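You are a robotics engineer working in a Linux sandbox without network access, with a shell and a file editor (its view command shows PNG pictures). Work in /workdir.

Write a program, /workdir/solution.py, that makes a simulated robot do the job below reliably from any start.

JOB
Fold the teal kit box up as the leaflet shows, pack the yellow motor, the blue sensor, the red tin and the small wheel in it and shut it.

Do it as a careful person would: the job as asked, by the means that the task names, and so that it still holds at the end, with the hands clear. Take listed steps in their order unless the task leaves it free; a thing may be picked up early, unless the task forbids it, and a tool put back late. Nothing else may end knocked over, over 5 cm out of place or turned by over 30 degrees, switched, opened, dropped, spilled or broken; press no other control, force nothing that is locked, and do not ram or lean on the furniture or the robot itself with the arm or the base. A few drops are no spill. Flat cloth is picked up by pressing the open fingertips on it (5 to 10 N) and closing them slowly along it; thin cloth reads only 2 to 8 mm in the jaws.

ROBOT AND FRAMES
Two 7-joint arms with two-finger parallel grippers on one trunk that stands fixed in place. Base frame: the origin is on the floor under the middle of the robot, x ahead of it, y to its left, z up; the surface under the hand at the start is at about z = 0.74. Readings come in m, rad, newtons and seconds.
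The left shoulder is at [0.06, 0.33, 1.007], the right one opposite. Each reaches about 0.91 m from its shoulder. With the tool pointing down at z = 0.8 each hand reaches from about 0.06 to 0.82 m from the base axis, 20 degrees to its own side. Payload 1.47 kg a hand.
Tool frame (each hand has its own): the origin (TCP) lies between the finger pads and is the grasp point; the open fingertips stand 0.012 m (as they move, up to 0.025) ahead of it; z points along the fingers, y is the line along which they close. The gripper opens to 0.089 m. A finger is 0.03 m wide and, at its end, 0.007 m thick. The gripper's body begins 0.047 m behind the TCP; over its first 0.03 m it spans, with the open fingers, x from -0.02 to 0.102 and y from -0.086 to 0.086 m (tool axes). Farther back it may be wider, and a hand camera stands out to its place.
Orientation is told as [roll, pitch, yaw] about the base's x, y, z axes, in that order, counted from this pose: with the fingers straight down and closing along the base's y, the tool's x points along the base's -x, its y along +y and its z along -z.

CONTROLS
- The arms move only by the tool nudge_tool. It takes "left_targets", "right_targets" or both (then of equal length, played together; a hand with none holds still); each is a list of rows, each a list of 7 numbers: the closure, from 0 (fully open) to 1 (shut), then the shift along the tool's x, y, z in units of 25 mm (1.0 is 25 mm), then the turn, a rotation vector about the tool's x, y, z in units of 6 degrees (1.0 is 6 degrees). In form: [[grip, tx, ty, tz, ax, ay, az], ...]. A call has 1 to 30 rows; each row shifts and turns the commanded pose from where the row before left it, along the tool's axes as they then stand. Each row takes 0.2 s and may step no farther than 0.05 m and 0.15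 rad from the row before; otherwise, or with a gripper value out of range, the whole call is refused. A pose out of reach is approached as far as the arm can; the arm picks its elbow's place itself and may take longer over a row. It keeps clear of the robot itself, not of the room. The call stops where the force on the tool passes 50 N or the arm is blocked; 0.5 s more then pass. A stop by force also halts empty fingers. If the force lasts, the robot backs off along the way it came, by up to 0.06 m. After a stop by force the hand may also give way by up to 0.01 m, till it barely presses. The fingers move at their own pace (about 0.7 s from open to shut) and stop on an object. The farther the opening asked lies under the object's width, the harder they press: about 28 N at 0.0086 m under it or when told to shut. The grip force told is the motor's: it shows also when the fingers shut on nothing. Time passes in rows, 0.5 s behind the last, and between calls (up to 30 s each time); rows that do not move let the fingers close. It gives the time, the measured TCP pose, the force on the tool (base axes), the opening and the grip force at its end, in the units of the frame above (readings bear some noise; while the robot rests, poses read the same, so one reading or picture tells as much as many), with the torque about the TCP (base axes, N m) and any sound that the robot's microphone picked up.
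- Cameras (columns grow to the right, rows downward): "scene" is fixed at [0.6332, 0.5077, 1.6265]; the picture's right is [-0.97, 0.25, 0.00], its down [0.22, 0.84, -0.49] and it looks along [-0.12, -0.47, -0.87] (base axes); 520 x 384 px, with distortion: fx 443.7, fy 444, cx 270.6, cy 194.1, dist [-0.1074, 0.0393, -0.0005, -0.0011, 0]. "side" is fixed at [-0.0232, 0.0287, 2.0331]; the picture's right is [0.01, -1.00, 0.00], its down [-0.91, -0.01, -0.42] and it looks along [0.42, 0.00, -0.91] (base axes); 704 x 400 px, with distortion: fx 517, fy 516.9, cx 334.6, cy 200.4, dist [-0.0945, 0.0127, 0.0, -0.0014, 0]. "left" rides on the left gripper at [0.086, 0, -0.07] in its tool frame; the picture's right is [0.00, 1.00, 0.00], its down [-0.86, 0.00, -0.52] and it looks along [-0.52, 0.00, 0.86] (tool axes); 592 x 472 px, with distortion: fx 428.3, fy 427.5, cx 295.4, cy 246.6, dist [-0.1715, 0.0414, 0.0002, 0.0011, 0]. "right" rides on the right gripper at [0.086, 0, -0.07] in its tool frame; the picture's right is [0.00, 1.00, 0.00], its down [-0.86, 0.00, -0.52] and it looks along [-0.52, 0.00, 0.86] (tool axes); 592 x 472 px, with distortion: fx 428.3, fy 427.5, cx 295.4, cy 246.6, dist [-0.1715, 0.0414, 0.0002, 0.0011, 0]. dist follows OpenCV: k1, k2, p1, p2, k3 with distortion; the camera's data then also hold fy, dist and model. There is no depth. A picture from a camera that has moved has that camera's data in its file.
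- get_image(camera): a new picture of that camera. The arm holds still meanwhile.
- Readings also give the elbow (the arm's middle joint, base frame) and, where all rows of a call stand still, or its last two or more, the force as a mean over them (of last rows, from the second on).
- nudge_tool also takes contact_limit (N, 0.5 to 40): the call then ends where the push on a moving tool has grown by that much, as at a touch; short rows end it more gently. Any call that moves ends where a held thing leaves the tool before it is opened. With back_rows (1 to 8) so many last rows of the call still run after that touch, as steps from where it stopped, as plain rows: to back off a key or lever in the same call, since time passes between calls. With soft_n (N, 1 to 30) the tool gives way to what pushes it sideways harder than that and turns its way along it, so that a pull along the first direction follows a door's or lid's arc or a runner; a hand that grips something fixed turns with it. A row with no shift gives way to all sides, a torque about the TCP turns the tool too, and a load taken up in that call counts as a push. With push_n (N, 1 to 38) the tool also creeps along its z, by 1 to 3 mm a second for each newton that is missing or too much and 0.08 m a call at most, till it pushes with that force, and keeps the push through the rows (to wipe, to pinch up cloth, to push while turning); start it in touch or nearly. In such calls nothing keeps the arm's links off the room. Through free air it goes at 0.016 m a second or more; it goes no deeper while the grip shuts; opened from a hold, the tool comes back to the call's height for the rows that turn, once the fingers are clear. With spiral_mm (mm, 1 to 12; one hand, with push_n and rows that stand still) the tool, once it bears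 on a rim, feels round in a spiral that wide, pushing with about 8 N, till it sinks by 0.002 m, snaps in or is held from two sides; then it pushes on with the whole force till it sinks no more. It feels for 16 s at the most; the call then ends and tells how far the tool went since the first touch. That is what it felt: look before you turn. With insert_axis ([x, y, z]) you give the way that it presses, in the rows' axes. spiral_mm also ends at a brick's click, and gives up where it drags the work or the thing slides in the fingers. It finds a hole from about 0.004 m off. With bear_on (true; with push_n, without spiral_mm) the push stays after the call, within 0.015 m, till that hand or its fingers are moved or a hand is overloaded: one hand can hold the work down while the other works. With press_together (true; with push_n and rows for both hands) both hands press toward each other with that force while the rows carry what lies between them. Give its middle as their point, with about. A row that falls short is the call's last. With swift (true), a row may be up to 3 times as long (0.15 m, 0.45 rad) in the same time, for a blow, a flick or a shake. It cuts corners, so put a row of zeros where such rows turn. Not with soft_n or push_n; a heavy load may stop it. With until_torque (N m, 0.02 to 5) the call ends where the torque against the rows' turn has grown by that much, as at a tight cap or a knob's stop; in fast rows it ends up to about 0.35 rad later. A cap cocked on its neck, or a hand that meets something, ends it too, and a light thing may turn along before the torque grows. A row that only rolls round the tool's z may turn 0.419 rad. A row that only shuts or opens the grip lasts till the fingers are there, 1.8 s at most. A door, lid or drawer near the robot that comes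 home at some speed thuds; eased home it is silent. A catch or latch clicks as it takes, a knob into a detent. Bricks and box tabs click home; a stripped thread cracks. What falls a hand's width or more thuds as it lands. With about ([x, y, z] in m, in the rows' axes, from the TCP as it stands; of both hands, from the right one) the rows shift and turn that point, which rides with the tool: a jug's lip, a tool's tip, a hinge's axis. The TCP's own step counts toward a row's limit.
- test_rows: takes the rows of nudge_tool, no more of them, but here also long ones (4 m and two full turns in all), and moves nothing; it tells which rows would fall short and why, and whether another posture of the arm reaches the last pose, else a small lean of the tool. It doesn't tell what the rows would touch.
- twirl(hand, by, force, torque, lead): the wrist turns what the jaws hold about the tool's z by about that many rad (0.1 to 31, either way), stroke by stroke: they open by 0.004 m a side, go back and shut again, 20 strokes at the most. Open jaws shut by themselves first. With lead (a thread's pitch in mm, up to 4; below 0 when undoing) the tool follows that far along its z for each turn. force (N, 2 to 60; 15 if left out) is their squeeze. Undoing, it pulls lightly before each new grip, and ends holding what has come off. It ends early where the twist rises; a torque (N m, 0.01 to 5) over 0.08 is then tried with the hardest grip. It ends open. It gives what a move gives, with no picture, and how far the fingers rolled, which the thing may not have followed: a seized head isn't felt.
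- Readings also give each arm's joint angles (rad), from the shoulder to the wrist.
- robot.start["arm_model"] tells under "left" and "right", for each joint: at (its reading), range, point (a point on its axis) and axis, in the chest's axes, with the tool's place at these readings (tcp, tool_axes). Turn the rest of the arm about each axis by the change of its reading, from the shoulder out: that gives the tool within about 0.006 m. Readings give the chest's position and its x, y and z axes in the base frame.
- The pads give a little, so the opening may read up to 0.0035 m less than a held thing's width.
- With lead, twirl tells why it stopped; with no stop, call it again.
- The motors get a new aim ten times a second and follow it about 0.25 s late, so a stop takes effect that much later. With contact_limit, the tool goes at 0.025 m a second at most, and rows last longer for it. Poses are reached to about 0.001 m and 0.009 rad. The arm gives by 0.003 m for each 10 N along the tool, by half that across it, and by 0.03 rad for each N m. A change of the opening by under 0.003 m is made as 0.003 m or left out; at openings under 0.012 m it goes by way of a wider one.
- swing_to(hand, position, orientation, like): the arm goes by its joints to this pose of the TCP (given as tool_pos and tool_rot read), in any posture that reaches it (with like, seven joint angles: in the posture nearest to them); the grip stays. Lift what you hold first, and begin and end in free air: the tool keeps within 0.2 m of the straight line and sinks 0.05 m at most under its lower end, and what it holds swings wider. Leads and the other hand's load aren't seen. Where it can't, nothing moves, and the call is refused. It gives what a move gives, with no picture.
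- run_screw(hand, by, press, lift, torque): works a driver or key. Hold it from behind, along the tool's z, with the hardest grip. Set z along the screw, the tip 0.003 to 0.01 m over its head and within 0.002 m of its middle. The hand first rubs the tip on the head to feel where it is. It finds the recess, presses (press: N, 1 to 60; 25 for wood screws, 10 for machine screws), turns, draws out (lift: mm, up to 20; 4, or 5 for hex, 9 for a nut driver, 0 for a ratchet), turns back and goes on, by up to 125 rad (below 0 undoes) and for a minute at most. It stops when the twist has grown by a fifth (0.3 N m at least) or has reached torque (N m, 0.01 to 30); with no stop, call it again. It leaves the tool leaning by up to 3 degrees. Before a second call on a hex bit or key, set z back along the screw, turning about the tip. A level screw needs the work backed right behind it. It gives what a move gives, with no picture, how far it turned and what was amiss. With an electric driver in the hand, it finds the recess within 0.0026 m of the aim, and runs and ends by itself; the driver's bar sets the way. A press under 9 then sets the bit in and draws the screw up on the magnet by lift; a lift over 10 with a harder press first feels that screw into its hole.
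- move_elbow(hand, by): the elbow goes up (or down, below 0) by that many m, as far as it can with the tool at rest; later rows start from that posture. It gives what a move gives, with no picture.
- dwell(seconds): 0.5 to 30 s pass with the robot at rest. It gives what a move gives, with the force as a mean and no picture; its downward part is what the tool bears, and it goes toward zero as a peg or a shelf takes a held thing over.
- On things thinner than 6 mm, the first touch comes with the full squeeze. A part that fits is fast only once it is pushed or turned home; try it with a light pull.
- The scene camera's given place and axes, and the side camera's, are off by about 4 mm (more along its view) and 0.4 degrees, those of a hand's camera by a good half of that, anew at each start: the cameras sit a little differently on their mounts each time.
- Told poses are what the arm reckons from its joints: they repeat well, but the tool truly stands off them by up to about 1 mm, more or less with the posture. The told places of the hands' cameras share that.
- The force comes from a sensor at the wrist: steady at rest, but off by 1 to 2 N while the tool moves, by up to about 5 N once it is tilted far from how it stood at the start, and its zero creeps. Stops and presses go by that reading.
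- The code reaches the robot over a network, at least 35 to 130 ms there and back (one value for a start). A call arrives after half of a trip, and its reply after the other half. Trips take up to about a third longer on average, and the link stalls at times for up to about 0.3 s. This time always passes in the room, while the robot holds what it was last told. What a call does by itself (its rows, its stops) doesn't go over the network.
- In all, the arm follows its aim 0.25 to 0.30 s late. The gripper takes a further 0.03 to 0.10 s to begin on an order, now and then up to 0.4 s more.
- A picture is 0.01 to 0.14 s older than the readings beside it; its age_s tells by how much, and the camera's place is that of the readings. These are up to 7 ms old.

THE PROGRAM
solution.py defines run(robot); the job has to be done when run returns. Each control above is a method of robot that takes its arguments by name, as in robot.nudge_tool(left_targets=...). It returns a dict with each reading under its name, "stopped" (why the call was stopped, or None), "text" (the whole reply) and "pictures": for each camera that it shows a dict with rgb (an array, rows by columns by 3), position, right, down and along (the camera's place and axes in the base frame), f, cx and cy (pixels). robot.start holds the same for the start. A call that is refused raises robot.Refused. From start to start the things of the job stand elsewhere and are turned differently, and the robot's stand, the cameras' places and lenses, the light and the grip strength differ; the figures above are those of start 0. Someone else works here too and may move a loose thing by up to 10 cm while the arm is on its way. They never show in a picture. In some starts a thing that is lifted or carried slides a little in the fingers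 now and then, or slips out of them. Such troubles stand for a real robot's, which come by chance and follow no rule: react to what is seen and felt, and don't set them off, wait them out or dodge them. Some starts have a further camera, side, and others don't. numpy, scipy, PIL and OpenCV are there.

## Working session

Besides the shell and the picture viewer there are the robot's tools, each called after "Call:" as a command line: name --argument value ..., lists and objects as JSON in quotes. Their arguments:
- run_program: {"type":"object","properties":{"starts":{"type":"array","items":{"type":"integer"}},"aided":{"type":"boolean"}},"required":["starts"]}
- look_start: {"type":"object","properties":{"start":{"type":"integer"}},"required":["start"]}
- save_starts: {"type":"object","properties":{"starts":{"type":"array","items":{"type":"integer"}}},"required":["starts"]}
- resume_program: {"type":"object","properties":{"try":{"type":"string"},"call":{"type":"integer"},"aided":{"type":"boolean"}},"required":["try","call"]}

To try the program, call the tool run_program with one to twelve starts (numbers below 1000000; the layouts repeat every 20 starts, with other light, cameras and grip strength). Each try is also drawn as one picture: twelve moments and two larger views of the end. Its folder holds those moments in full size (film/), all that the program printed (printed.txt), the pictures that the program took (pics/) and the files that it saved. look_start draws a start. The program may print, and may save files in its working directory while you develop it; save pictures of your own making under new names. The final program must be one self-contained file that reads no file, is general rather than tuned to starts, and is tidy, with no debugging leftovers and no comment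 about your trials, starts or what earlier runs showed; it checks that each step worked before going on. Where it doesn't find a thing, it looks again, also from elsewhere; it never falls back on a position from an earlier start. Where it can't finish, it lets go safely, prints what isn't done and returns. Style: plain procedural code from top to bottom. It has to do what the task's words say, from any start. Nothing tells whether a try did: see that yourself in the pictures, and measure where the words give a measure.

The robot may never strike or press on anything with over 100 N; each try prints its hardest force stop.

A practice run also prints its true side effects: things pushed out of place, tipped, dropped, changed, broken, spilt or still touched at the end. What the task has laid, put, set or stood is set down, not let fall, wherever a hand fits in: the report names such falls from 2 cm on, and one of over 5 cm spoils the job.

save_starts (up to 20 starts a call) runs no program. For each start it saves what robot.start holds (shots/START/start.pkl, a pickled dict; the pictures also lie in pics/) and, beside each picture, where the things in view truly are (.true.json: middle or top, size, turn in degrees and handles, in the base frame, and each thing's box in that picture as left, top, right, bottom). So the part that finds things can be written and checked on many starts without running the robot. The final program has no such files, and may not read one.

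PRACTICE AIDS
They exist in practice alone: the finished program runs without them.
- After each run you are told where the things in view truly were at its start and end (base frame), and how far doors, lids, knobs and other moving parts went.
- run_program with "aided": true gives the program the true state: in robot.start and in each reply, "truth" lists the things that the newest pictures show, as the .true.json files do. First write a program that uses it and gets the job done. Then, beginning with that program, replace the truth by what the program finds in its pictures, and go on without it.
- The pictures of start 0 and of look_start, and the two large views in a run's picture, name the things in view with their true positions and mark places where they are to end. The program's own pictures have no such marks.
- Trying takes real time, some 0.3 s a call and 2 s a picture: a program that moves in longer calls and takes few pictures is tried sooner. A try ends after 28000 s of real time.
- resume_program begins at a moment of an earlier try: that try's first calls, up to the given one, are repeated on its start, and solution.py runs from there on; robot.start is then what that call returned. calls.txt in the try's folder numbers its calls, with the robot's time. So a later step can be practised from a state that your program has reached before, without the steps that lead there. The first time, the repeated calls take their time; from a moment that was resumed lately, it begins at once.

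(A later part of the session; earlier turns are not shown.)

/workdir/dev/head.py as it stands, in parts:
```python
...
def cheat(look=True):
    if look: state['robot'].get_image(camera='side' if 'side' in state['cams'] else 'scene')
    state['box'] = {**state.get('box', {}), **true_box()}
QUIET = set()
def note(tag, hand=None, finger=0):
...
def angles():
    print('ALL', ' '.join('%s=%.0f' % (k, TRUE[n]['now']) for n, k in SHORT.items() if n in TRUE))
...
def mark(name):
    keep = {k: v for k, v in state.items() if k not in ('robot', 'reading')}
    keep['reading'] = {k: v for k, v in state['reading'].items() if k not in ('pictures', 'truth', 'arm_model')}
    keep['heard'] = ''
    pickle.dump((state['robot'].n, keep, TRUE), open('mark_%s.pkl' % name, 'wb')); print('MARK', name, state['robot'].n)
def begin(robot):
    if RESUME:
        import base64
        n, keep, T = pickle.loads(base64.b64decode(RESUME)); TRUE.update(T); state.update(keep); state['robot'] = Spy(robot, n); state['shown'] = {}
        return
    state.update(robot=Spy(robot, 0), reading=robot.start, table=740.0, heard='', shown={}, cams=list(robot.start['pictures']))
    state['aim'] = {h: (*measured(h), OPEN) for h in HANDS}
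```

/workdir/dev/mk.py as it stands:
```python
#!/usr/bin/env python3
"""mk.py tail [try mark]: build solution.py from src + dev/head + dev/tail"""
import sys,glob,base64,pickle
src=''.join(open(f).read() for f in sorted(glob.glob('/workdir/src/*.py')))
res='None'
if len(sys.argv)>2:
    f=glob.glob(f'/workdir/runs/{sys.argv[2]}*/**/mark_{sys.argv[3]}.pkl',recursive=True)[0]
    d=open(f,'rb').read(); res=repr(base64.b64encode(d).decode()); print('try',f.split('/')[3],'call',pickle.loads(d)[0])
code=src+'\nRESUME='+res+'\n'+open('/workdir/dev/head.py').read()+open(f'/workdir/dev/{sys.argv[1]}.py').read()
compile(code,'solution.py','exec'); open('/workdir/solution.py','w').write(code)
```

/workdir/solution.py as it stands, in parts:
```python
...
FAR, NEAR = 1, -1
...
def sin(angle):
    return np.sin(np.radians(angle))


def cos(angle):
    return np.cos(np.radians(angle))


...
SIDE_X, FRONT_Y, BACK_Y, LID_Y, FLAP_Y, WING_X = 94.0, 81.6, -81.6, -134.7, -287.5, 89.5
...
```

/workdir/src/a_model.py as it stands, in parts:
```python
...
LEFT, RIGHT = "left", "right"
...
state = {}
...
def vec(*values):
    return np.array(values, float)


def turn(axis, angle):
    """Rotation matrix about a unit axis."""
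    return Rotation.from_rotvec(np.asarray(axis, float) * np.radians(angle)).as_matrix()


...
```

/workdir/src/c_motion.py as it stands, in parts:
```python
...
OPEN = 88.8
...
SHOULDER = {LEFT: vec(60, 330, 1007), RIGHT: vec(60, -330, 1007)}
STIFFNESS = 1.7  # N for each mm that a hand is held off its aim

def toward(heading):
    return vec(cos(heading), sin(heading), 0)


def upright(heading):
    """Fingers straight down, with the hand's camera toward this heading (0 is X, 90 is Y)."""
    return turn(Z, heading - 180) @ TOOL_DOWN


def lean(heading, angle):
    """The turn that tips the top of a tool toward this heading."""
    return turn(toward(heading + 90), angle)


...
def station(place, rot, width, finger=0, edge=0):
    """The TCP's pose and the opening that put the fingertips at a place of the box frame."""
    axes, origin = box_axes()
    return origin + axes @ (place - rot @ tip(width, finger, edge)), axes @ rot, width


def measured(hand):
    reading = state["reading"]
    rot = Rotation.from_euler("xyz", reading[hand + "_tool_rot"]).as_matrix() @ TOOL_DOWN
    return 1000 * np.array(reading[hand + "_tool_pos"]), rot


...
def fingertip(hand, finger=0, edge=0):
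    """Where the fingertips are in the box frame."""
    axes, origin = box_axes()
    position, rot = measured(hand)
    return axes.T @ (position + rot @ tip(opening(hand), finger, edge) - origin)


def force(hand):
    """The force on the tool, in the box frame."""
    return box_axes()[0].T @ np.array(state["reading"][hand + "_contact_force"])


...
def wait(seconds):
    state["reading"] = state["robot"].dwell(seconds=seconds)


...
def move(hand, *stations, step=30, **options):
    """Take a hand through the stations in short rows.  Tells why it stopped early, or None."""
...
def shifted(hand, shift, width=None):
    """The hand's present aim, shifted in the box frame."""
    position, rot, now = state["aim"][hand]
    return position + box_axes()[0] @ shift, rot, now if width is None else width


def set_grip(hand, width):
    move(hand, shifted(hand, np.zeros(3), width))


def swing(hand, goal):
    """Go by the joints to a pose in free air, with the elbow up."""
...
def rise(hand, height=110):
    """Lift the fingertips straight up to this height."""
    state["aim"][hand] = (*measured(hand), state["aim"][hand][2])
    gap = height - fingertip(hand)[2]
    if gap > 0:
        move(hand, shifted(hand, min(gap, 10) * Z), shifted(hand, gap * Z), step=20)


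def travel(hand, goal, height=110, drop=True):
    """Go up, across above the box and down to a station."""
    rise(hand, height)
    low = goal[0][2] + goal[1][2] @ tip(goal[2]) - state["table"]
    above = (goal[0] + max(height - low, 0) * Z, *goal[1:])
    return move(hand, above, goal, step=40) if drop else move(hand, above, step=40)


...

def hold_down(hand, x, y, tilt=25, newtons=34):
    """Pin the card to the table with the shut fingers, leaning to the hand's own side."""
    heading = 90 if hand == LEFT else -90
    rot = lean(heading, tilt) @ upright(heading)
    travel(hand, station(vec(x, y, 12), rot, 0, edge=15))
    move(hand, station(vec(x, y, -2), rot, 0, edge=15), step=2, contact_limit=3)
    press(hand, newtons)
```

Call:
run_program --starts '[0]' --aided true

```text
start 0: the program ran to its end; ended at 223 s after 74 calls; force stops 0; side effects: kit box is still touched; picture: runs/016_start0/film.png
truly, at the start (base frame, m): teal kit box middle [0.513, -0.012, 0.741], turned 161.0 degrees; yellow motor middle [0.362, 0.253, 0.749], turned -110.0 degrees; teal kit box inside top [0.512, -0.014, 0.743], turned 161.0 degrees; blue sensor middle [0.461, 0.3, 0.749], turned -99.0 degrees; red tin middle [0.535, 0.246, 0.749], turned -95.0 degrees; small wheel middle [0.648, 0.285, 0.749], turned -108.0 degrees; teal kit box back wall middle [0.477, -0.114, 0.741], turned to -0.0 degrees (shut 90.0, open 0.0); teal kit box right back ear middle [0.363, -0.073, 0.741], turned to 0.0 degrees (shut 90.0, open 0.0); teal kit box lid middle [0.443, -0.211, 0.741], turned to 0.0 degrees (shut 90.0, open 0.0); teal kit box right side middle [0.399, 0.028, 0.741], turned to 0.0 degrees (shut 90.0, open 0.0); teal kit box right lid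 wing middle [0.338, -0.178, 0.741], turned to 0.0 degrees (shut 90.0, open 0.0); teal kit box left back ear middle [0.591, -0.153, 0.741], turned to 0.0 degrees (shut 90.0, open 0.0); teal kit box left side middle [0.627, -0.052, 0.741], turned to 0.0 degrees (shut 90.0, open 0.0); teal kit box left lid wing middle [0.545, -0.251, 0.741], turned to 0.0 degrees (shut 90.0, open 0.0); teal kit box front wall middle [0.549, 0.09, 0.741], turned to -0.0 degrees (shut 90.0, open 0.0); teal kit box lid flap middle [0.41, -0.304, 0.741], turned to 0.0 degrees (shut 90.0, open 0.0)
truly, at the end (base frame, m): teal kit box middle [0.487, -0.077, 0.741], turned 167.0 degrees; yellow motor middle [0.362, 0.253, 0.749], turned -110.0 degrees; teal kit box inside top [0.486, -0.079, 0.743], turned 167.0 degrees; blue sensor middle [0.461, 0.3, 0.749], turned -99.0 degrees; red tin middle [0.535, 0.246, 0.749], turned -95.0 degrees; small wheel middle [0.648, 0.285, 0.749], turned -108.0 degrees; teal kit box back wall middle [0.463, -0.183, 0.742], turned to 0.4 degrees (shut 90.0, open 0.0); teal kit box right front ear middle [0.431, 0.013, 0.776], turned to 95.4 degrees (shut 90.0, open 0.0); teal kit box right back ear middle [0.363, -0.159, 0.766], turned to -0.1 degrees (shut 90.0, open 0.0); teal kit box front wall middle [0.511, 0.029, 0.742], turned to 0.6 degrees (shut 90.0, open 0.0); teal kit box right side middle [0.387, -0.054, 0.767], turned to 71.6 degrees (shut 90.0, open 0.0); teal kit box left back ear middle [0.58, -0.208, 0.747], turned to 0.3 degrees (shut 90.0, open 0.0); teal kit box left side middle [0.604, -0.104, 0.747], turned to 11.3 degrees (shut 90.0, open 0.0); teal kit box wall top middle [0.517, 0.058, 0.742], turned to 0.3 degrees (shut 90.0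, open 0.0); teal kit box lid middle [0.44, -0.283, 0.742], turned to -0.5 degrees (shut 90.0, open 0.0); teal kit box inner wall middle [0.524, 0.086, 0.743], turned to 0.2 degrees (shut 90.0, open 0.0)
truly, parts that move: teal kit box back wall turns from 90 (shut) to 0 (open) degrees: -0 at the start, -0 to 0.4 on the way, 0.4 at the end; teal kit box right back ear turns from 90 (shut) to 0 (open) degrees: 0 at the start, -0.1 to 0.3 on the way, -0.1 at the end; teal kit box lid turns from 90 (shut) to 0 (open) degrees: 0 at the start, -0.5 to 0 on the way, -0.5 at the end; teal kit box right side turns from 90 (shut) to 0 (open) degrees: 0 at the start, 0 to 133 on the way, 71.6 at the end; teal kit box right lid wing turns from 90 (shut) to 0 (open) degrees: 0 at the start, 0 to 0.1 on the way, 0.1 at the end; teal kit box left back ear turns from 90 (shut) to 0 (open) degrees: 0 at the start, 0 to 0.4 on the way, 0.3 at the end; teal kit box left side turns from 90 (shut) to 0 (open) degrees: 0 at the start, 0 to 23.3 on the way, 11.3 at the end; teal kit box left lid wing turns from 90 (shut) to 0 (open) degrees: 0 at the start, 0 to 0.2 on the way, 0.2 at the end
4 touch r[ -0.2 -59.6   3. ] F[0.2 0.1 0.6] o89 d(0,-0,0)
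5 press r[  0.5 -59.    2.7] F[-3.2 -4.7 14.1] o89 d(0,0,-0)
6 slid r[  3.  -56.6   1.2] F[0.7 3.5 7.4] o91 d(26,24,-12)
  |7 stopped in row 3 (right hand): the held thing left the tool; the commanded pose is now the measured one
7 up d(25,23,-12)
13 hold r[ 29.3 -14.5   8.5] F[-3.2  1.6 38. ] o0 d(0,0,0)
16 edge l[-146.7   34.9   -0.1] F[-11.    2.2   4.9] o89 d(0,0,0)
17 lift l[-143.5   35.2   15.1] F[-10.8  -0.1  -1.3] o89 d(1,-0,-0) ns=17
18 over l[-62.4  34.8  34.9] F[-2.2  0.7  3.2] o89 d(1,-0,-0) ns=133
21 rest d(1,-0,-0) ns=79
left [0.6, 0.2, 0.2, 2.3, -0.3, 0.5, 2.4]
MARK near 23
29 hold l[-30.9  14.    8.5] F[-0.6 -1.1 36.1] o0 d(0,-0,0)
32 edge r[146.  -35.4   3.6] F[11.9  1.4 -0.3] o89 d(0,0,0) fs=4
33 lift r[141.3 -35.7  20.9] F[ 9.9 -0.1 -0.4] o89 d(-0,-0,0) fs=23
34 over r[ 61.4 -34.7  33.4] F[-0.1 -0.3  0.2] o89 d(-0,0,-0) fs=11
37 rest d(-0,0,-0)
right [0.3, 0.5, 0.0, 1.6, 0.1, 1.2, 2.1]
MARK far 39
46 ear l[-74.8  42.5  25.2] F[0.9 0.3 0.1] o0 d(2,-1,-1) ns=69 nfe=160
49 rest d(2,-1,-1) nfe=96
51 square l[-101.3   55.    46.7] F[-2.   1.4  5.9] o0 d(2,-1,-1) ns=92
54 rest d(2,-1,-1) ns=72
57 ear l[74.5 43.  24.2] F[ 0.2 -0.1  0.1] o0 d(2,-1,-1)
60 rest d(2,-1,-1)
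63 square l[102.5  54.3  44.3] F[0.6 0.2 0. ] o0 d(2,-1,-1)
66 rest d(2,-1,-1)
MARK ears 67
71 edge l[  0.8 192.3  -0.1] F[-1.   3.6  2.6] o89 d(0,0,0)
72 lift l[  0.9 180.4  43.6] F[ 0.4 -0.2  0.1] o88 d(0,-0,0)
73 wall l[ 0.4 70.  96.6] F[ 0.5  0.3 -0.2] o29 d(0,-0,0)
74 level l[ 0.  37.9 59.7] F[ 0.3 -0.4  0.3] o24 d(0,-0,0)
ALL fs=11 ns=72 ffe=-0 nfe=95 fbe=0 nbe=-0 fw=1 rim=0 in=0 bw=0 lid=-0 flap=0 fwi=0 nwi=0
```

```bash
cd /workdir && cat > dev/t2.py <<'E'
def run(robot):
    begin(robot); cheat(False)
    swing(LEFT, (vec(380, 260, 990), upright(90), OPEN))
    swing(RIGHT, station(vec(0, -60, 200), upright(-90), OPEN))
    QUIET.add('t')
    for name, rot, w, N, d, dy in (('open', upright(-90), OPEN, 8, (-20, -30), 0), ('open', upright(-90), OPEN, 20, (20, 30), 0), ('shut', upright(-90), 0, 12, (-20, -30), 0),
                            ('side', lean(0, 15) @ upright(-90), 0, 12, (20, 30), 0), ('edge', lean(-90, 20) @ upright(-90), 0, 12, (-20, -30), 0),
                            ('openrot', upright(-90), OPEN, 20, (0, 0), 10), ('halfrot', upright(-90), 70, 20, (0, -40), 10)):
        cheat(False)
        travel(RIGHT, station(vec(0, 0, 14), rot, w), 20)
        move(RIGHT, shifted(RIGHT, -15 * Z), step=2, contact_limit=3)
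        z = fingertip(RIGHT)[2]
        move(RIGHT, *[state['aim'][RIGHT]] * 4, push_n=N)
        a = state['aim'][RIGHT] = (*measured(RIGHT), w)
        move(RIGHT, (a[0] + vec(*d, 0), turn(Z, dy) @ a[1], w), step=3, push_n=N); note('%s %s %s %s' % (name, N, d, dy), RIGHT)
        rise(RIGHT, 20)
E
dev/mk.py t2
```

```text
(no output)
```

Call:
run_program --starts '[0]' --aided true

```text
start 0: the program ran to its end; ended at 77 s after 43 calls; force stops 0; side effects: none; picture: runs/017_start0/film.png
truly, at the start (base frame, m): teal kit box middle [0.513, -0.012, 0.741], turned 161.0 degrees; yellow motor middle [0.362, 0.253, 0.749], turned -110.0 degrees; teal kit box inside top [0.512, -0.014, 0.743], turned 161.0 degrees; blue sensor middle [0.461, 0.3, 0.749], turned -99.0 degrees; red tin middle [0.535, 0.246, 0.749], turned -95.0 degrees; small wheel middle [0.648, 0.285, 0.749], turned -108.0 degrees; teal kit box back wall middle [0.477, -0.114, 0.741], turned to -0.0 degrees (shut 90.0, open 0.0); teal kit box right back ear middle [0.363, -0.073, 0.741], turned to 0.0 degrees (shut 90.0, open 0.0); teal kit box lid middle [0.443, -0.211, 0.741], turned to 0.0 degrees (shut 90.0, open 0.0); teal kit box right side middle [0.399, 0.028, 0.741], turned to 0.0 degrees (shut 90.0, open 0.0); teal kit box right lid wing middle [0.338, -0.178, 0.741], turned to 0.0 degrees (shut 90.0, open 0.0); teal kit box left back ear middle [0.591, -0.153, 0.741], turned to 0.0 degrees (shut 90.0, open 0.0); teal kit box left side middle [0.627, -0.052, 0.741], turned to 0.0 degrees (shut 90.0, open 0.0); teal kit box left lid wing middle [0.545, -0.251, 0.741], turned to 0.0 degrees (shut 90.0, open 0.0); teal kit box front wall middle [0.549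, 0.09, 0.741], turned to -0.0 degrees (shut 90.0, open 0.0); teal kit box lid flap middle [0.41, -0.304, 0.741], turned to 0.0 degrees (shut 90.0, open 0.0)
truly, at the end (base frame, m): teal kit box middle [0.52, -0.04, 0.741], turned 161.0 degrees; yellow motor middle [0.362, 0.253, 0.749], turned -110.0 degrees; teal kit box inside top [0.52, -0.042, 0.743], turned 161.0 degrees; blue sensor middle [0.461, 0.3, 0.749], turned -99.0 degrees; red tin middle [0.535, 0.246, 0.749], turned -95.0 degrees; small wheel middle [0.648, 0.285, 0.749], turned -108.0 degrees; teal kit box back wall middle [0.485, -0.143, 0.741], turned to 0.0 degrees (shut 90.0, open 0.0); teal kit box left side middle [0.634, -0.079, 0.742], turned to 0.3 degrees (shut 90.0, open 0.0); teal kit box right side middle [0.406, -0.001, 0.742], turned to 0.2 degrees (shut 90.0, open 0.0); teal kit box front wall middle [0.555, 0.062, 0.742], turned to 0.1 degrees (shut 90.0, open 0.0); teal kit box left back ear middle [0.599, -0.181, 0.742], turned to 0.1 degrees (shut 90.0, open 0.0); teal kit box right back ear middle [0.371, -0.103, 0.742], turned to 0.1 degrees (shut 90.0, open 0.0); teal kit box wall top middle [0.565, 0.091, 0.742], turned to 0.0 degrees (shut 90.0, open 0.0); teal kit box left front ear middle [0.669, 0.023, 0.742], turned to 0.0 degrees (shut 90.0, open 0.0); teal kit box right front ear middle [0.441, 0.101, 0.742], turned to 0.1 degrees (shut 90.0, open 0.0); teal kit box inner wall middle [0.575, 0.118, 0.742], turned to -0.0 degrees (shut 90.0, open 0.0)
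truly, parts that move: teal kit box back wall turns from 90 (shut) to 0 (open) degrees: -0 at the start, -0 to 0.1 on the way, 0 at the end; teal kit box right back ear turns from 90 (shut) to 0 (open) degrees: 0 at the start, 0 to 0.1 on the way, 0.1 at the end; teal kit box lid turns from 90 (shut) to 0 (open) degrees: 0 at the start, 0 to 0 on the way, 0 at the end; teal kit box right side turns from 90 (shut) to 0 (open) degrees: 0 at the start, 0 to 0.2 on the way, 0.2 at the end; teal kit box right lid wing turns from 90 (shut) to 0 (open) degrees: 0 at the start, 0 to 0 on the way, 0 at the end; teal kit box left back ear turns from 90 (shut) to 0 (open) degrees: 0 at the start, 0 to 0.1 on the way, 0.1 at the end; teal kit box left side turns from 90 (shut) to 0 (open) degrees: 0 at the start, 0 to 0.3 on the way, 0.3 at the end; teal kit box left lid wing turns from 90 (shut) to 0 (open) degrees: 0 at the start, 0 to 0 on the way, 0 at the end
6 open 8 (-20, -30) 0 r[ -7.2 -30.6   2.6] F[0.1 3.2 7.9] o90 d(-12,-20,0)
12 open 20 (20, 30) 0 r[12.1 35.  -0.1] F[-1.8 -7.8 18.7] o92 d(21,22,-1)
  |13 stopped in row 2 (right hand): the held thing left the tool; the commanded pose is now the measured one
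18 shut 12 (-20, -30) 0 r[ -7.2 -28.2   2.8] F[ 0.6  4.6 11.7] o0 d(-10,-16,0)
24 side 12 (20, 30) 0 r[10.2 34.8  3. ] F[-0.9 -5.3 11.9] o0 d(15,23,-0)
30 edge 12 (-20, -30) 0 r[ -4.5 -19.9   8. ] F[ 1.4  7.3 17.1] o0 d(-7,-12,0)
36 openrot 20 (0, 0) 10 r[-0.9  4.3  1.6] F[-2.8  1.8 15.9] o91 d(-1,-1,-0)
  |37 stopped in row 2 (right hand): the held thing left the tool; the commanded pose is now the measured one
42 halfrot 20 (0, -40) 10 r[ 14.4 -31.   -7.7] F[ 0.3  4.8 11. ] o74 d(4,-18,0)
  |43 stopped in row 2 (right hand): the held thing left the tool; the commanded pose is now the measured one
```

```bash
cd /workdir
python3 - <<'E'
s=open('/workdir/src/c_motion.py').read()
s=s.replace('''def hold_down(hand, x, y, tilt=25, newtons=34):
    """Pin the card to the table with the shut fingers, leaning to the hand's own side."""
    heading = 90 if hand == LEFT else -90
''','''def hold_down(hand, x, y, tilt=25, newtons=36):
    """Pin the card to the table with the shut fingers, leaning to the hand's own side."""
    heading = 90 * OWN_SIDE[hand] - state["box"]["yaw"] / 2
''').replace('''STIFFNESS =''','''OWN_SIDE = {LEFT: 1, RIGHT: -1}
OTHER = {LEFT: RIGHT, RIGHT: LEFT}
STIFFNESS =''')
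open('/workdir/src/c_motion.py','w').write(s)
E
cat > src/e_fold.py <<'E'

# ---------------------------------------------------------------- folding

def panel_arc(camera, crease, outward):
    """Stations of the outer pad's end round a crease, by fold angle, radius and the tool's lean."""
    finger = 1 if cos(camera - 90 - outward) > 0 else -1

    def at(fold, radius, tilt, width=OPEN):
        place = crease + radius * (cos(fold) * toward(outward) + sin(fold) * Z)
        return station(place, lean(outward, tilt) @ upright(camera), width, finger)
    return at, finger


def lift_edge(hand, camera, crease, outward, length, newtons):
    """Press an open finger on a flat panel's edge and lift that by friction, till a gap stays under it.

    Ends with the pad leaning out beside the gap.  Returns the crease's place on the table as it was felt."""
    out = toward(outward)
    at, finger = panel_arc(camera, crease + 10 * Z, outward)
    travel(hand, at(0, length + 7, 3))
    move(hand, shifted(hand, -15 * Z), step=2, contact_limit=2)
    crease = vec(*crease[:2], fingertip(hand, finger)[2] - 0.3)
    at, _ = panel_arc(camera, crease, outward)
    radius = length - 0.7 * newtons / STIFFNESS
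    move(hand, at(0, length + 6, 3), at(0, radius, 3), step=2)
    for _ in range(3):
        missing = newtons - force(hand) @ out
        if abs(missing) < 1.2:
            break
        radius -= np.clip(missing / STIFFNESS, -5, 5)
        move(hand, at(0, radius, 3), step=2)
    note("edge", hand, finger)
    off = (fingertip(hand, finger) - crease) @ out - length
    crease, radius = crease + off * out, radius - off
    at, _ = panel_arc(camera, crease, outward)
    move(hand, *[at(fold, radius, 3) for fold in range(3, 43, 3)], step=6)
    note("lift", hand, finger)
    move(hand, *[at(fold, length - 2, 3) for fold in (35, 30, 25, 20)], at(15, length + 10, 3),
         at(np.degrees(6 / length), length + 12, 25), step=6)
    note("gap")
    return crease


def fold_flat_panel(hand, camera, crease, outward, length, angle, seconds):
    crease = lift_edge(hand, camera, crease, outward, length, 15)
    at, finger = panel_arc(camera, crease + 1.3 * Z, outward)
    radius = length - 9
    move(hand, *[at(fold, radius, 25) for fold in np.linspace(7, angle, 24)], step=8)
    note("over", hand, finger)
    wait(seconds)
    move(hand, *[at(fold, radius, 25) for fold in np.linspace(angle, 45, 10)], step=10)
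    rise(hand)
    note("rest")


def fold_side(side, hand):
    own = OWN_SIDE[hand]
    travel(hand, station(vec(side * 100, own * 150, 130), upright(90 * own), OPEN))
    hold_down(OTHER[hand], -side * 30, -own * 28)
    fold_flat_panel(hand, 90 * own, vec(side * SIDE_X, own * 35, 0), 90 - side * 90, 53.3, 136, 25)
    rise(OTHER[hand])


def carry_box(hand, place, rot, goal):
    """Pinch a standing wall and slide the box to the goal."""
    travel(hand, station(place, rot, 50))
    move(hand, station(place, rot, 0))
    set_grip(hand, 0)
    note("pinch", hand)
    state["box"].update(goal)
    move(hand, station(place + Z, rot, 0), step=8)
    note("carried", hand)
    set_grip(hand, 40)
    rise(hand)


def fold_ear(hand, side, end):
    """Sweep the shut fingers round an ear's crease until it lies near its side wall."""
    rot = lean(90 * end, 10) @ upright(90 * end)

    def at(fold, radius=42):
        return station(vec(side * (SIDE_X + 2 - radius * sin(fold)), end * (79 + radius * cos(fold)), 25), rot, 0)
    travel(hand, at(-40, 50), 85)
    move(hand, *[at(fold) for fold in np.linspace(-30, 150, 19)], step=8)
    note("ear", hand)
    wait(3)
    move(hand, *[at(fold) for fold in np.linspace(150, 50, 8)], step=12)
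    rise(hand, 85)
    note("rest")


def square_side(hand, side, end):
    rot = lean(90 - 90 * side, 25) @ upright(90 * end)
    travel(hand, station(vec(side * 128, end * 50, 42), rot, 0), 85)
    move(hand, station(vec(side * 98.5, end * 50, 42), rot, 0), step=5)
    note("square", hand)
    move(hand, station(vec(side * 122, end * 50, 46), rot, 0), step=4)
    rise(hand, 85)
    note("rest")


def fold_front():
    crease = lift_edge(LEFT, 0, vec(0, FRONT_Y, 0), 90, 112.4, 9)
    at, _ = panel_arc(0, crease, 90)
    move(LEFT, *[at(fold, np.interp(fold, (20, 70), (103, 97)), np.interp(fold, (50, 95), (25, 15)),
                    np.interp(fold, (60, 95), (OPEN, 30))) for fold in np.linspace(3, 97, 26)], step=9)
    note("wall", LEFT, -1)
    at, _ = panel_arc(0, vec(0, 80, 56), 90)
    move(LEFT, *[at(fold, 42, np.interp(fold, (140, 175), (15, 0)), 24) for fold in np.linspace(110, 175, 10)], step=8)
    note("level", LEFT, -1)
E
cat > dev/t1.py <<'E'
def run(robot):
    begin(robot); cheat(False)
    swing(LEFT, (vec(380, 260, 990), upright(90), OPEN))
    swing(RIGHT, station(vec(0, -60, 200), upright(-90), OPEN))
    fold_side(NEAR, LEFT); cheat()
    travel(RIGHT, station(vec(0, -200, 130), upright(-90), 0))
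    carry_box(LEFT, vec(-SIDE_X, 0, 30), upright(90), dict(x=295 + 172, y=-100, yaw=0)); cheat(); mark('near')
    fold_side(FAR, RIGHT); cheat(); mark('far')
    travel(LEFT, station(vec(0, 200, 130), upright(90), 0))
    hold_down(RIGHT, 0, -60)
    for side in (NEAR, FAR):
        fold_ear(LEFT, side, 1)
        square_side(LEFT, side, 1)
    cheat(); mark('ears')
    fold_front(); angles(); mark('level')
E
dev/mk.py t1
```

```text
(no output)
```

Call:
run_program --starts '[0]' --aided true

```text
start 0: the program ran to its end; ended at 219 s after 79 calls; force stops 0; side effects: kit box is still touched; picture: runs/018_start0/film.png
truly, at the start (base frame, m): teal kit box middle [0.513, -0.012, 0.741], turned 161.0 degrees; yellow motor middle [0.362, 0.253, 0.749], turned -110.0 degrees; teal kit box inside top [0.512, -0.014, 0.743], turned 161.0 degrees; blue sensor middle [0.461, 0.3, 0.749], turned -99.0 degrees; red tin middle [0.535, 0.246, 0.749], turned -95.0 degrees; small wheel middle [0.648, 0.285, 0.749], turned -108.0 degrees; teal kit box back wall middle [0.477, -0.114, 0.741], turned to -0.0 degrees (shut 90.0, open 0.0); teal kit box right back ear middle [0.363, -0.073, 0.741], turned to 0.0 degrees (shut 90.0, open 0.0); teal kit box lid middle [0.443, -0.211, 0.741], turned to 0.0 degrees (shut 90.0, open 0.0); teal kit box right side middle [0.399, 0.028, 0.741], turned to 0.0 degrees (shut 90.0, open 0.0); teal kit box right lid wing middle [0.338, -0.178, 0.741], turned to 0.0 degrees (shut 90.0, open 0.0); teal kit box left back ear middle [0.591, -0.153, 0.741], turned to 0.0 degrees (shut 90.0, open 0.0); teal kit box left side middle [0.627, -0.052, 0.741], turned to 0.0 degrees (shut 90.0, open 0.0); teal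 kit box left lid wing middle [0.545, -0.251, 0.741], turned to 0.0 degrees (shut 90.0, open 0.0); teal kit box front wall middle [0.549, 0.09, 0.741], turned to -0.0 degrees (shut 90.0, open 0.0); teal kit box lid flap middle [0.41, -0.304, 0.741], turned to 0.0 degrees (shut 90.0, open 0.0)
truly, at the end (base frame, m): teal kit box middle [0.487, -0.112, 0.741], turned 167.0 degrees; yellow motor middle [0.362, 0.253, 0.749], turned -110.0 degrees; teal kit box inside top [0.487, -0.114, 0.743], turned 167.0 degrees; blue sensor middle [0.461, 0.3, 0.749], turned -99.0 degrees; red tin middle [0.535, 0.246, 0.749], turned -95.0 degrees; small wheel middle [0.648, 0.285, 0.749], turned -108.0 degrees; teal kit box back wall middle [0.462, -0.217, 0.742], turned to 0.4 degrees (shut 90.0, open 0.0); teal kit box right side middle [0.391, -0.089, 0.768], turned to 79.7 degrees (shut 90.0, open 0.0); teal kit box right back ear middle [0.366, -0.193, 0.767], turned to -1.1 degrees (shut 90.0, open 0.0); teal kit box left side middle [0.583, -0.135, 0.768], turned to 79.6 degrees (shut 90.0, open 0.0); teal kit box front wall middle [0.512, -0.007, 0.742], turned to -0.0 degrees (shut 90.0, open 0.0); teal kit box left back ear middle [0.558, -0.239, 0.767], turned to -0.2 degrees (shut 90.0, open 0.0); teal kit box left front ear middle [0.608, -0.03, 0.768], turned to -0.2 degrees (shut 90.0, open 0.0); teal kit box right front ear middle [0.421, 0.014, 0.769], turned to 10.8 degrees (shut 90.0, open 0.0); teal kit box wall top middle [0.519, 0.022, 0.742], turned to 3.6 degrees (shut 90.0, open 0.0); teal kit box inner wall middle [0.526, 0.051, 0.743], turned to -1.5 degrees (shut 90.0, open 0.0)
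truly, parts that move: teal kit box back wall turns from 90 (shut) to 0 (open) degrees: -0 at the start, -0.1 to 0.5 on the way, 0.4 at the end; teal kit box right back ear turns from 90 (shut) to 0 (open) degrees: 0 at the start, -1.3 to 0.1 on the way, -1.1 at the end; teal kit box lid turns from 90 (shut) to 0 (open) degrees: 0 at the start, -0.5 to 0 on the way, -0.3 at the end; teal kit box right side turns from 90 (shut) to 0 (open) degrees: 0 at the start, 0 to 134.1 on the way, 79.7 at the end; teal kit box right lid wing turns from 90 (shut) to 0 (open) degrees: 0 at the start, 0 to 0 on the way, 0 at the end; teal kit box left back ear turns from 90 (shut) to 0 (open) degrees: 0 at the start, -0.2 to 0.1 on the way, -0.2 at the end; teal kit box left side turns from 90 (shut) to 0 (open) degrees: 0 at the start, 0 to 134.3 on the way, 79.6 at the end; teal kit box left lid wing turns from 90 (shut) to 0 (open) degrees: 0 at the start, 0 to 0.1 on the way, 0.1 at the end
10 edge l[-146.5   34.8    0.1] F[-16.    0.6   8.8] o89 d(0,0,0)
11 lift l[-135.8   36.4   27.9] F[-15.7   1.4   4.8] o89 d(2,-1,-1) ns=32
12 gap d(2,-1,-1) ns=10
13 over l[-61.6  34.7  33.3] F[-2.2  0.3  3.3] o89 d(2,-1,-1) ns=134
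16 rest d(2,-1,-1) ns=80
24 pinch l[-94.   -0.2  29.8] F[-0.2 -0.2 -0.1] o3 d(0,0,0) ns=90
25 carried l[-94.1  -0.3  31.9] F[ 0.3 -0.1 -0.4] o3 d(0,-1,-0) TILT1
MARK near 28
37 edge r[144.6 -36.3   4.4] F[15.1  0.1 -0.2] o89 d(-1,-1,-1) fs=5 ns=80
38 lift r[131.3 -36.6  34.7] F[ 9.3 -0.7  2.9] o89 d(-2,-0,-1) fs=41
39 gap d(-2,-0,-1) fs=17
40 over r[ 61.1 -35.2  34.3] F[ 1.1 -0.8  3.1] o89 d(-2,-0,-1) fs=134
43 rest d(-1,-0,-1) fs=80
MARK far 45
52 ear l[-77.9  41.2  26.3] F[-7.6  0.   4.2] o0 d(21,-23,-7) ns=95 nfe=25
55 rest d(27,-16,-12) ns=80 nfe=11
57 square l[-97.5  49.1  42.4] F[-0.9 -0.3  0.6] o0 d(26,-15,-13)
59 rest d(26,-15,-13)
62 ear l[75.6 41.4 25.4] F[-0.2  0.2  0. ] o0 d(25,-15,-13)
65 rest d(25,-15,-13)
  |66 left hand out of reach, approached as far as the arm can: row 4 (row 4: the arm is stretched; short by 0.018 m and 0.087 rad)
67 square l[86.2 60.2 81.5] F[ 0.6 -0.4 -0.3] o0 d(25,-15,-13)
68 rest d(25,-15,-13)
MARK ears 69
75 edge l[  0.2 192.2  -0.2] F[-0.6  9.   0.9] o89 d(-0,-0,-0)
76 lift l[  0.4 157.7  70.7] F[ 0.  -0.2  0. ] o89 d(-0,-0,-0) rim=4
77 gap d(-1,-0,-0)
78 wall l[ 0.2 68.1 95.8] F[ 0.2  0.5 -0.1] o30 d(-1,-0,-0) in=-2
79 level l[ 2.9 40.2 62.3] F[-0.6  2.6  4.7] o24 d(-1,-0,-0)
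ALL fs=80 ns=80 ffe=-0 nfe=11 fbe=-0 nbe=-1 fw=-0 rim=4 in=-2 bw=0 lid=-0 flap=0 fwi=0 nwi=0
MARK level 79
```

View /workdir/runs/018_start0/film.png

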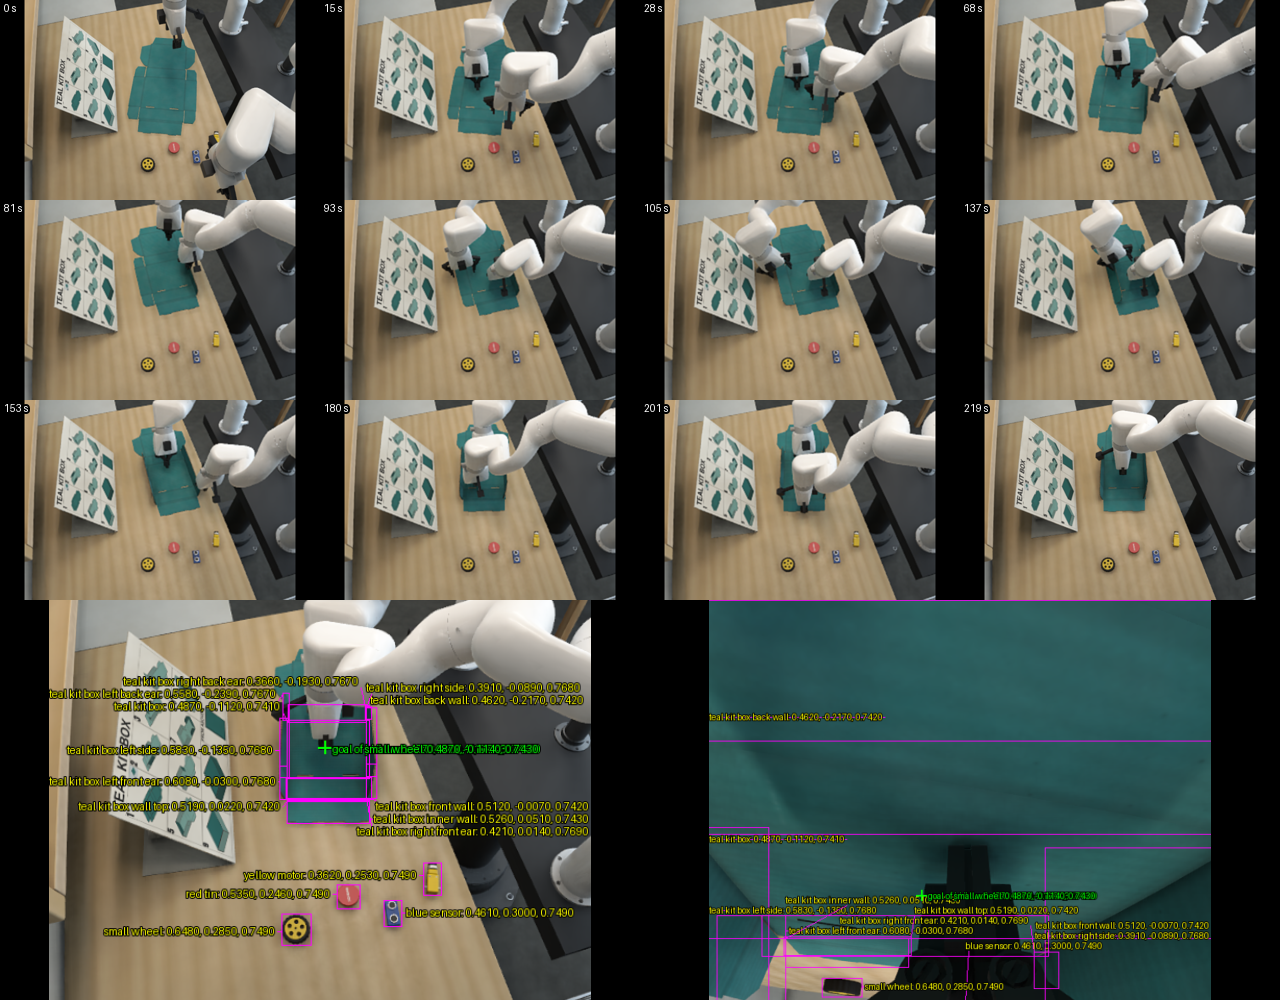

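```bash
cd /workdir && sed -n 44,56p runs/018_start0/calls.txt; ls runs/018_start0/ runs/018_start0/film; python3 -c "
import cv2;print(cv2.imread('runs/018_start0/film/'+sorted(__import__('os').listdir('runs/018_start0/film'))[0]).shape)"
```

```text
44 142.6 s nudge_tool
45 142.6 s get_image
46 143.6 s nudge_tool
47 145.5 s nudge_tool
48 147.9 s nudge_tool
49 149.8 s nudge_tool
50 151.6 s nudge_tool
51 153.4 s nudge_tool
52 157.9 s nudge_tool
53 161.5 s dwell
54 163.6 s nudge_tool
55 165.0 s nudge_tool
56 167.1 s nudge_tool
runs/018_start0/:
calls.txt
film
film.png
mark_ears.pkl
mark_far.pkl
mark_level.pkl
mark_near.pkl
pics
printed.txt
solution.py

runs/018_start0/film:
00_0s.png
01_15s.png
02_28s.png
03_68s.png
04_81s.png
05_93s.png
06_105s.png
07_137s.png
08_153s.png
09_180s.png
10_201s.png
11_219s.png
(400, 640, 3)
```

```bash
cd /workdir && python3 - <<'E'
s=open('/workdir/src/e_fold.py').read()
a=s.index('def fold_ear'); b=s.index('def fold_front')
s=s[:a]+'''def fold_ear(hand, side, end):
    """Sweep the shut fingertips round an ear's crease, low down, until it lies near its side wall."""
    def at(fold):
        along, normal = vec(-side * sin(fold), end * cos(fold), 0), vec(side * cos(fold), end * sin(fold), 0)
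        place = vec(side * (SIDE_X + 1), end * 79, 14) + 40 * along \\
            + (1.3 + 15 * abs(cos(fold)) + 7 * abs(sin(fold))) * normal
        rot = lean(90 - 90 * side, np.interp(fold, (20, 160), (13, -5))) @ lean(90 * end, 22 * max(sin(fold), 0))
        return station(place, rot @ upright(0), 0)
    travel(hand, at(-15), 85)
    move(hand, *[at(fold) for fold in np.linspace(-10, 40, 6)], step=8)
    note("ear40", hand)
    move(hand, *[at(fold) for fold in np.linspace(50, 160, 12)], step=8)
    note("ear", hand)
    wait(3)
    move(hand, *[at(fold) for fold in np.linspace(150, 60, 8)], step=12)
    rise(hand, 85)
    note("rest")


'''+s[b:]
s=s.replace('def lift_edge(hand, camera, crease, outward, length, newtons):','def lift_edge(hand, camera, crease, outward, length, newtons, angle):')
s=s.replace('''    move(hand, *[at(fold, radius, 3) for fold in range(3, 43, 3)], step=6)
    note("lift", hand, finger)
    move(hand, *[at(fold, length - 2, 3) for fold in (35, 30, 25, 20)], at(15, length + 10, 3),
         at(np.degrees(6 / length), length + 12, 25), step=6)
''','''    move(hand, *[at(fold, radius, 3) for fold in np.linspace(0, angle, 15)[1:]], step=6)
    note("lift", hand, finger)
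    move(hand, *[at(share * angle, length - 2, 3) for share in (0.8, 0.7, 0.6, 0.5)], at(0.4 * angle, length + 10, 3),
         at(np.degrees(6 / length), length + 12, 25), step=6)
''')
s=s.replace('outward, length, 15)','outward, length, 15, 46)').replace('112.4, 9)','112.4, 9, 11)')
open('/workdir/src/e_fold.py','w').write(s)
E
cat > dev/t2.py <<'E'
def run(robot):
    begin(robot)
    travel(LEFT, station(vec(0, 200, 130), upright(0), 0))
    hold_down(RIGHT, 0, -60); note('hold', RIGHT)
    for side in (NEAR, FAR):
        fold_ear(LEFT, side, 1)
    cheat(); mark('ears')
    fold_front(); angles(); mark('level')
E
dev/mk.py t2 018 far
```

```text
try 018_start0 call 45
```

Call:
resume_program --try "018_start0" --call 45 --aided true

```text
start 0: the program ran to its end; ended at 214 s after 27 calls; force stops 0; side effects: kit box is still touched; picture: runs/019_start0/film.png
truly, at the start (base frame, m): teal kit box middle [0.513, -0.012, 0.741], turned 161.0 degrees; yellow motor middle [0.362, 0.253, 0.749], turned -110.0 degrees; teal kit box inside top [0.512, -0.014, 0.743], turned 161.0 degrees; blue sensor middle [0.461, 0.3, 0.749], turned -99.0 degrees; red tin middle [0.535, 0.246, 0.749], turned -95.0 degrees; small wheel middle [0.648, 0.285, 0.749], turned -108.0 degrees; teal kit box back wall middle [0.477, -0.114, 0.741], turned to -0.0 degrees (shut 90.0, open 0.0); teal kit box right back ear middle [0.363, -0.073, 0.741], turned to 0.0 degrees (shut 90.0, open 0.0); teal kit box lid middle [0.443, -0.211, 0.741], turned to 0.0 degrees (shut 90.0, open 0.0); teal kit box right side middle [0.399, 0.028, 0.741], turned to 0.0 degrees (shut 90.0, open 0.0); teal kit box right lid wing middle [0.338, -0.178, 0.741], turned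 to 0.0 degrees (shut 90.0, open 0.0); teal kit box left back ear middle [0.591, -0.153, 0.741], turned to 0.0 degrees (shut 90.0, open 0.0); teal kit box left side middle [0.627, -0.052, 0.741], turned to 0.0 degrees (shut 90.0, open 0.0); teal kit box left lid wing middle [0.545, -0.251, 0.741], turned to 0.0 degrees (shut 90.0, open 0.0); teal kit box front wall middle [0.549, 0.09, 0.741], turned to -0.0 degrees (shut 90.0, open 0.0); teal kit box lid flap middle [0.41, -0.304, 0.741], turned to 0.0 degrees (shut 90.0, open 0.0)
truly, at the end (base frame, m): teal kit box middle [0.464, -0.098, 0.741], turned 179.0 degrees; yellow motor middle [0.362, 0.253, 0.749], turned -110.0 degrees; teal kit box inside top [0.464, -0.099, 0.743], turned 179.0 degrees; blue sensor middle [0.461, 0.3, 0.749], turned -99.0 degrees; red tin middle [0.535, 0.246, 0.749], turned -95.0 degrees; small wheel middle [0.648, 0.285, 0.749], turned -108.0 degrees; teal kit box back wall middle [0.463, -0.206, 0.742], turned to 0.4 degrees (shut 90.0, open 0.0); teal kit box right front ear middle [0.392, -0.018, 0.775], turned to 89.4 degrees (shut 90.0, open 0.0); teal kit box left front ear middle [0.539, -0.019, 0.775], turned to 87.7 degrees (shut 90.0, open 0.0); teal kit box right back ear middle [0.362, -0.204, 0.767], turned to -0.2 degrees (shut 90.0, open 0.0); teal kit box left back ear middle [0.565, -0.206, 0.767], turned to -0.2 degrees (shut 90.0, open 0.0); teal kit box front wall middle [0.465, 0.011, 0.742], turned to 0.5 degrees (shut 90.0, open 0.0); teal kit box right side middle [0.363, -0.097, 0.767], turned to 74.3 degrees (shut 90.0, open 0.0); teal kit box left side middle [0.566, -0.099, 0.767], turned to 73.2 degrees (shut 90.0, open 0.0); teal kit box wall top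 middle [0.466, 0.041, 0.742], turned to 5.1 degrees (shut 90.0, open 0.0); teal kit box lid middle [0.462, -0.309, 0.742], turned to -0.4 degrees (shut 90.0, open 0.0)
truly, parts that move: teal kit box back wall turns from 90 (shut) to 0 (open) degrees: -0 at the start, -0.1 to 0.4 on the way, 0.4 at the end; teal kit box right back ear turns from 90 (shut) to 0 (open) degrees: 0 at the start, -0.2 to 0.1 on the way, -0.2 at the end; teal kit box lid turns from 90 (shut) to 0 (open) degrees: 0 at the start, -0.4 to 0 on the way, -0.4 at the end; teal kit box right side turns from 90 (shut) to 0 (open) degrees: 0 at the start, 0 to 134.1 on the way, 74.3 at the end; teal kit box right lid wing turns from 90 (shut) to 0 (open) degrees: 0 at the start, 0 to 0 on the way, 0 at the end; teal kit box left back ear turns from 90 (shut) to 0 (open) degrees: 0 at the start, -0.2 to 0.1 on the way, -0.2 at the end; teal kit box left side turns from 90 (shut) to 0 (open) degrees: 0 at the start, 0 to 134.3 on the way, 73.2 at the end; teal kit box left lid wing turns from 90 (shut) to 0 (open) degrees: 0 at the start, 0 to 0.1 on the way, 0.1 at the end
50 hold r[  0.4 -46.5   8.4] F[-4.2  3.1 40.8] o0 d(0,0,0) fs=80 ns=80
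52 ear40 l[-81.6 120.3  13.5] F[-0.4  0.7  0.1] o0 d(0,0,0) nfe=40
53 ear l[-64.   46.5  13.7] F[0.5 0.5 0.5] o0 d(0,-0,0) ns=74 nfe=156
56 rest d(1,-1,0) nfe=89
58 ear40 l[ 82.5 121.3  14. ] F[1.5 0.2 0.1] o0 d(1,-1,0) ffe=39
59 ear l[63.4 48.8 13.7] F[-0.7 -0.   0.2] o0 d(1,-1,0) fs=74 ffe=153
62 rest d(1,-1,-0) ffe=88
MARK ears 63
68 edge l[ -0.5 192.6   0.3] F[-2.   8.   2.9] o89 d(0,-0,0)
69 lift l[ -0.4 189.7  19.3] F[0.5 6.4 0.5] o89 d(0,-0,0) fw=5 rim=5 in=5
70 gap d(0,-0,0) fw=1 rim=1 in=1
71 wall l[-0.6 67.7 96. ] F[ 0.5 -0.1 -0.2] o30 d(0,-1,0) rim=5
72 level l[ 0.4 38.8 59. ] F[-0.1 -0.5  0.3] o24 d(0,-1,0)
ALL fs=73 ns=74 ffe=88 nfe=89 fbe=-0 nbe=-0 fw=0 rim=5 in=1 bw=0 lid=-0 flap=0 fwi=0 nwi=0
MARK level 72
```

```bash
cd /workdir && python3 - <<'E'
s=open('/workdir/src/e_fold.py').read()
s=s.replace('length, newtons, angle):','length, newtons, angle, release):')
s=s.replace('''    move(hand, *[at(share * angle, length - 2, 3) for share in (0.8, 0.7, 0.6, 0.5)], at(0.4 * angle, length + 10, 3),
         at(np.degrees(6 / length), length + 12, 25), step=6)
''','''    move(hand, *[at(fold, length - 2, 3) for fold in np.linspace(angle, release, 6)[1:]], at(release, length + 10, 3),
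         at(np.degrees(6 / length), length + 12, 25), step=4)
''')
s=s.replace('outward, length, 15, 46)','outward, length, 15, 46, 20)').replace('112.4, 9, 11)','112.4, 9, 13, 10)')
s=s.replace('def fold_front','''def square_side(hand, side, end):
    """Push a side wall upright; its crease's friction then keeps it at the steep end of its play."""
    at, finger = panel_arc(90 * end, vec(side * SIDE_X, end * 45, 1.3), 90 - 90 * side)
    travel(hand, at(50, 52, 10), 85)
    move(hand, *[at(fold, 44, 10) for fold in (60, 75, 90)], step=5)
    note("square", hand, finger)
    move(hand, at(75, 46, 10), at(55, 52, 10), step=3)
    rise(hand, 85)
    note("rest")


def fold_front''')
open('/workdir/src/e_fold.py','w').write(s)
E
cat > dev/t2.py <<'E'
def run(robot):
    begin(robot)
    for side in (FAR, NEAR):
        square_side(LEFT, side, 1)
    cheat(); mark('square')
    fold_front(); angles(); mark('level')
E
dev/mk.py t2 019 ears
```

```text
try 019_start0 call 63
```

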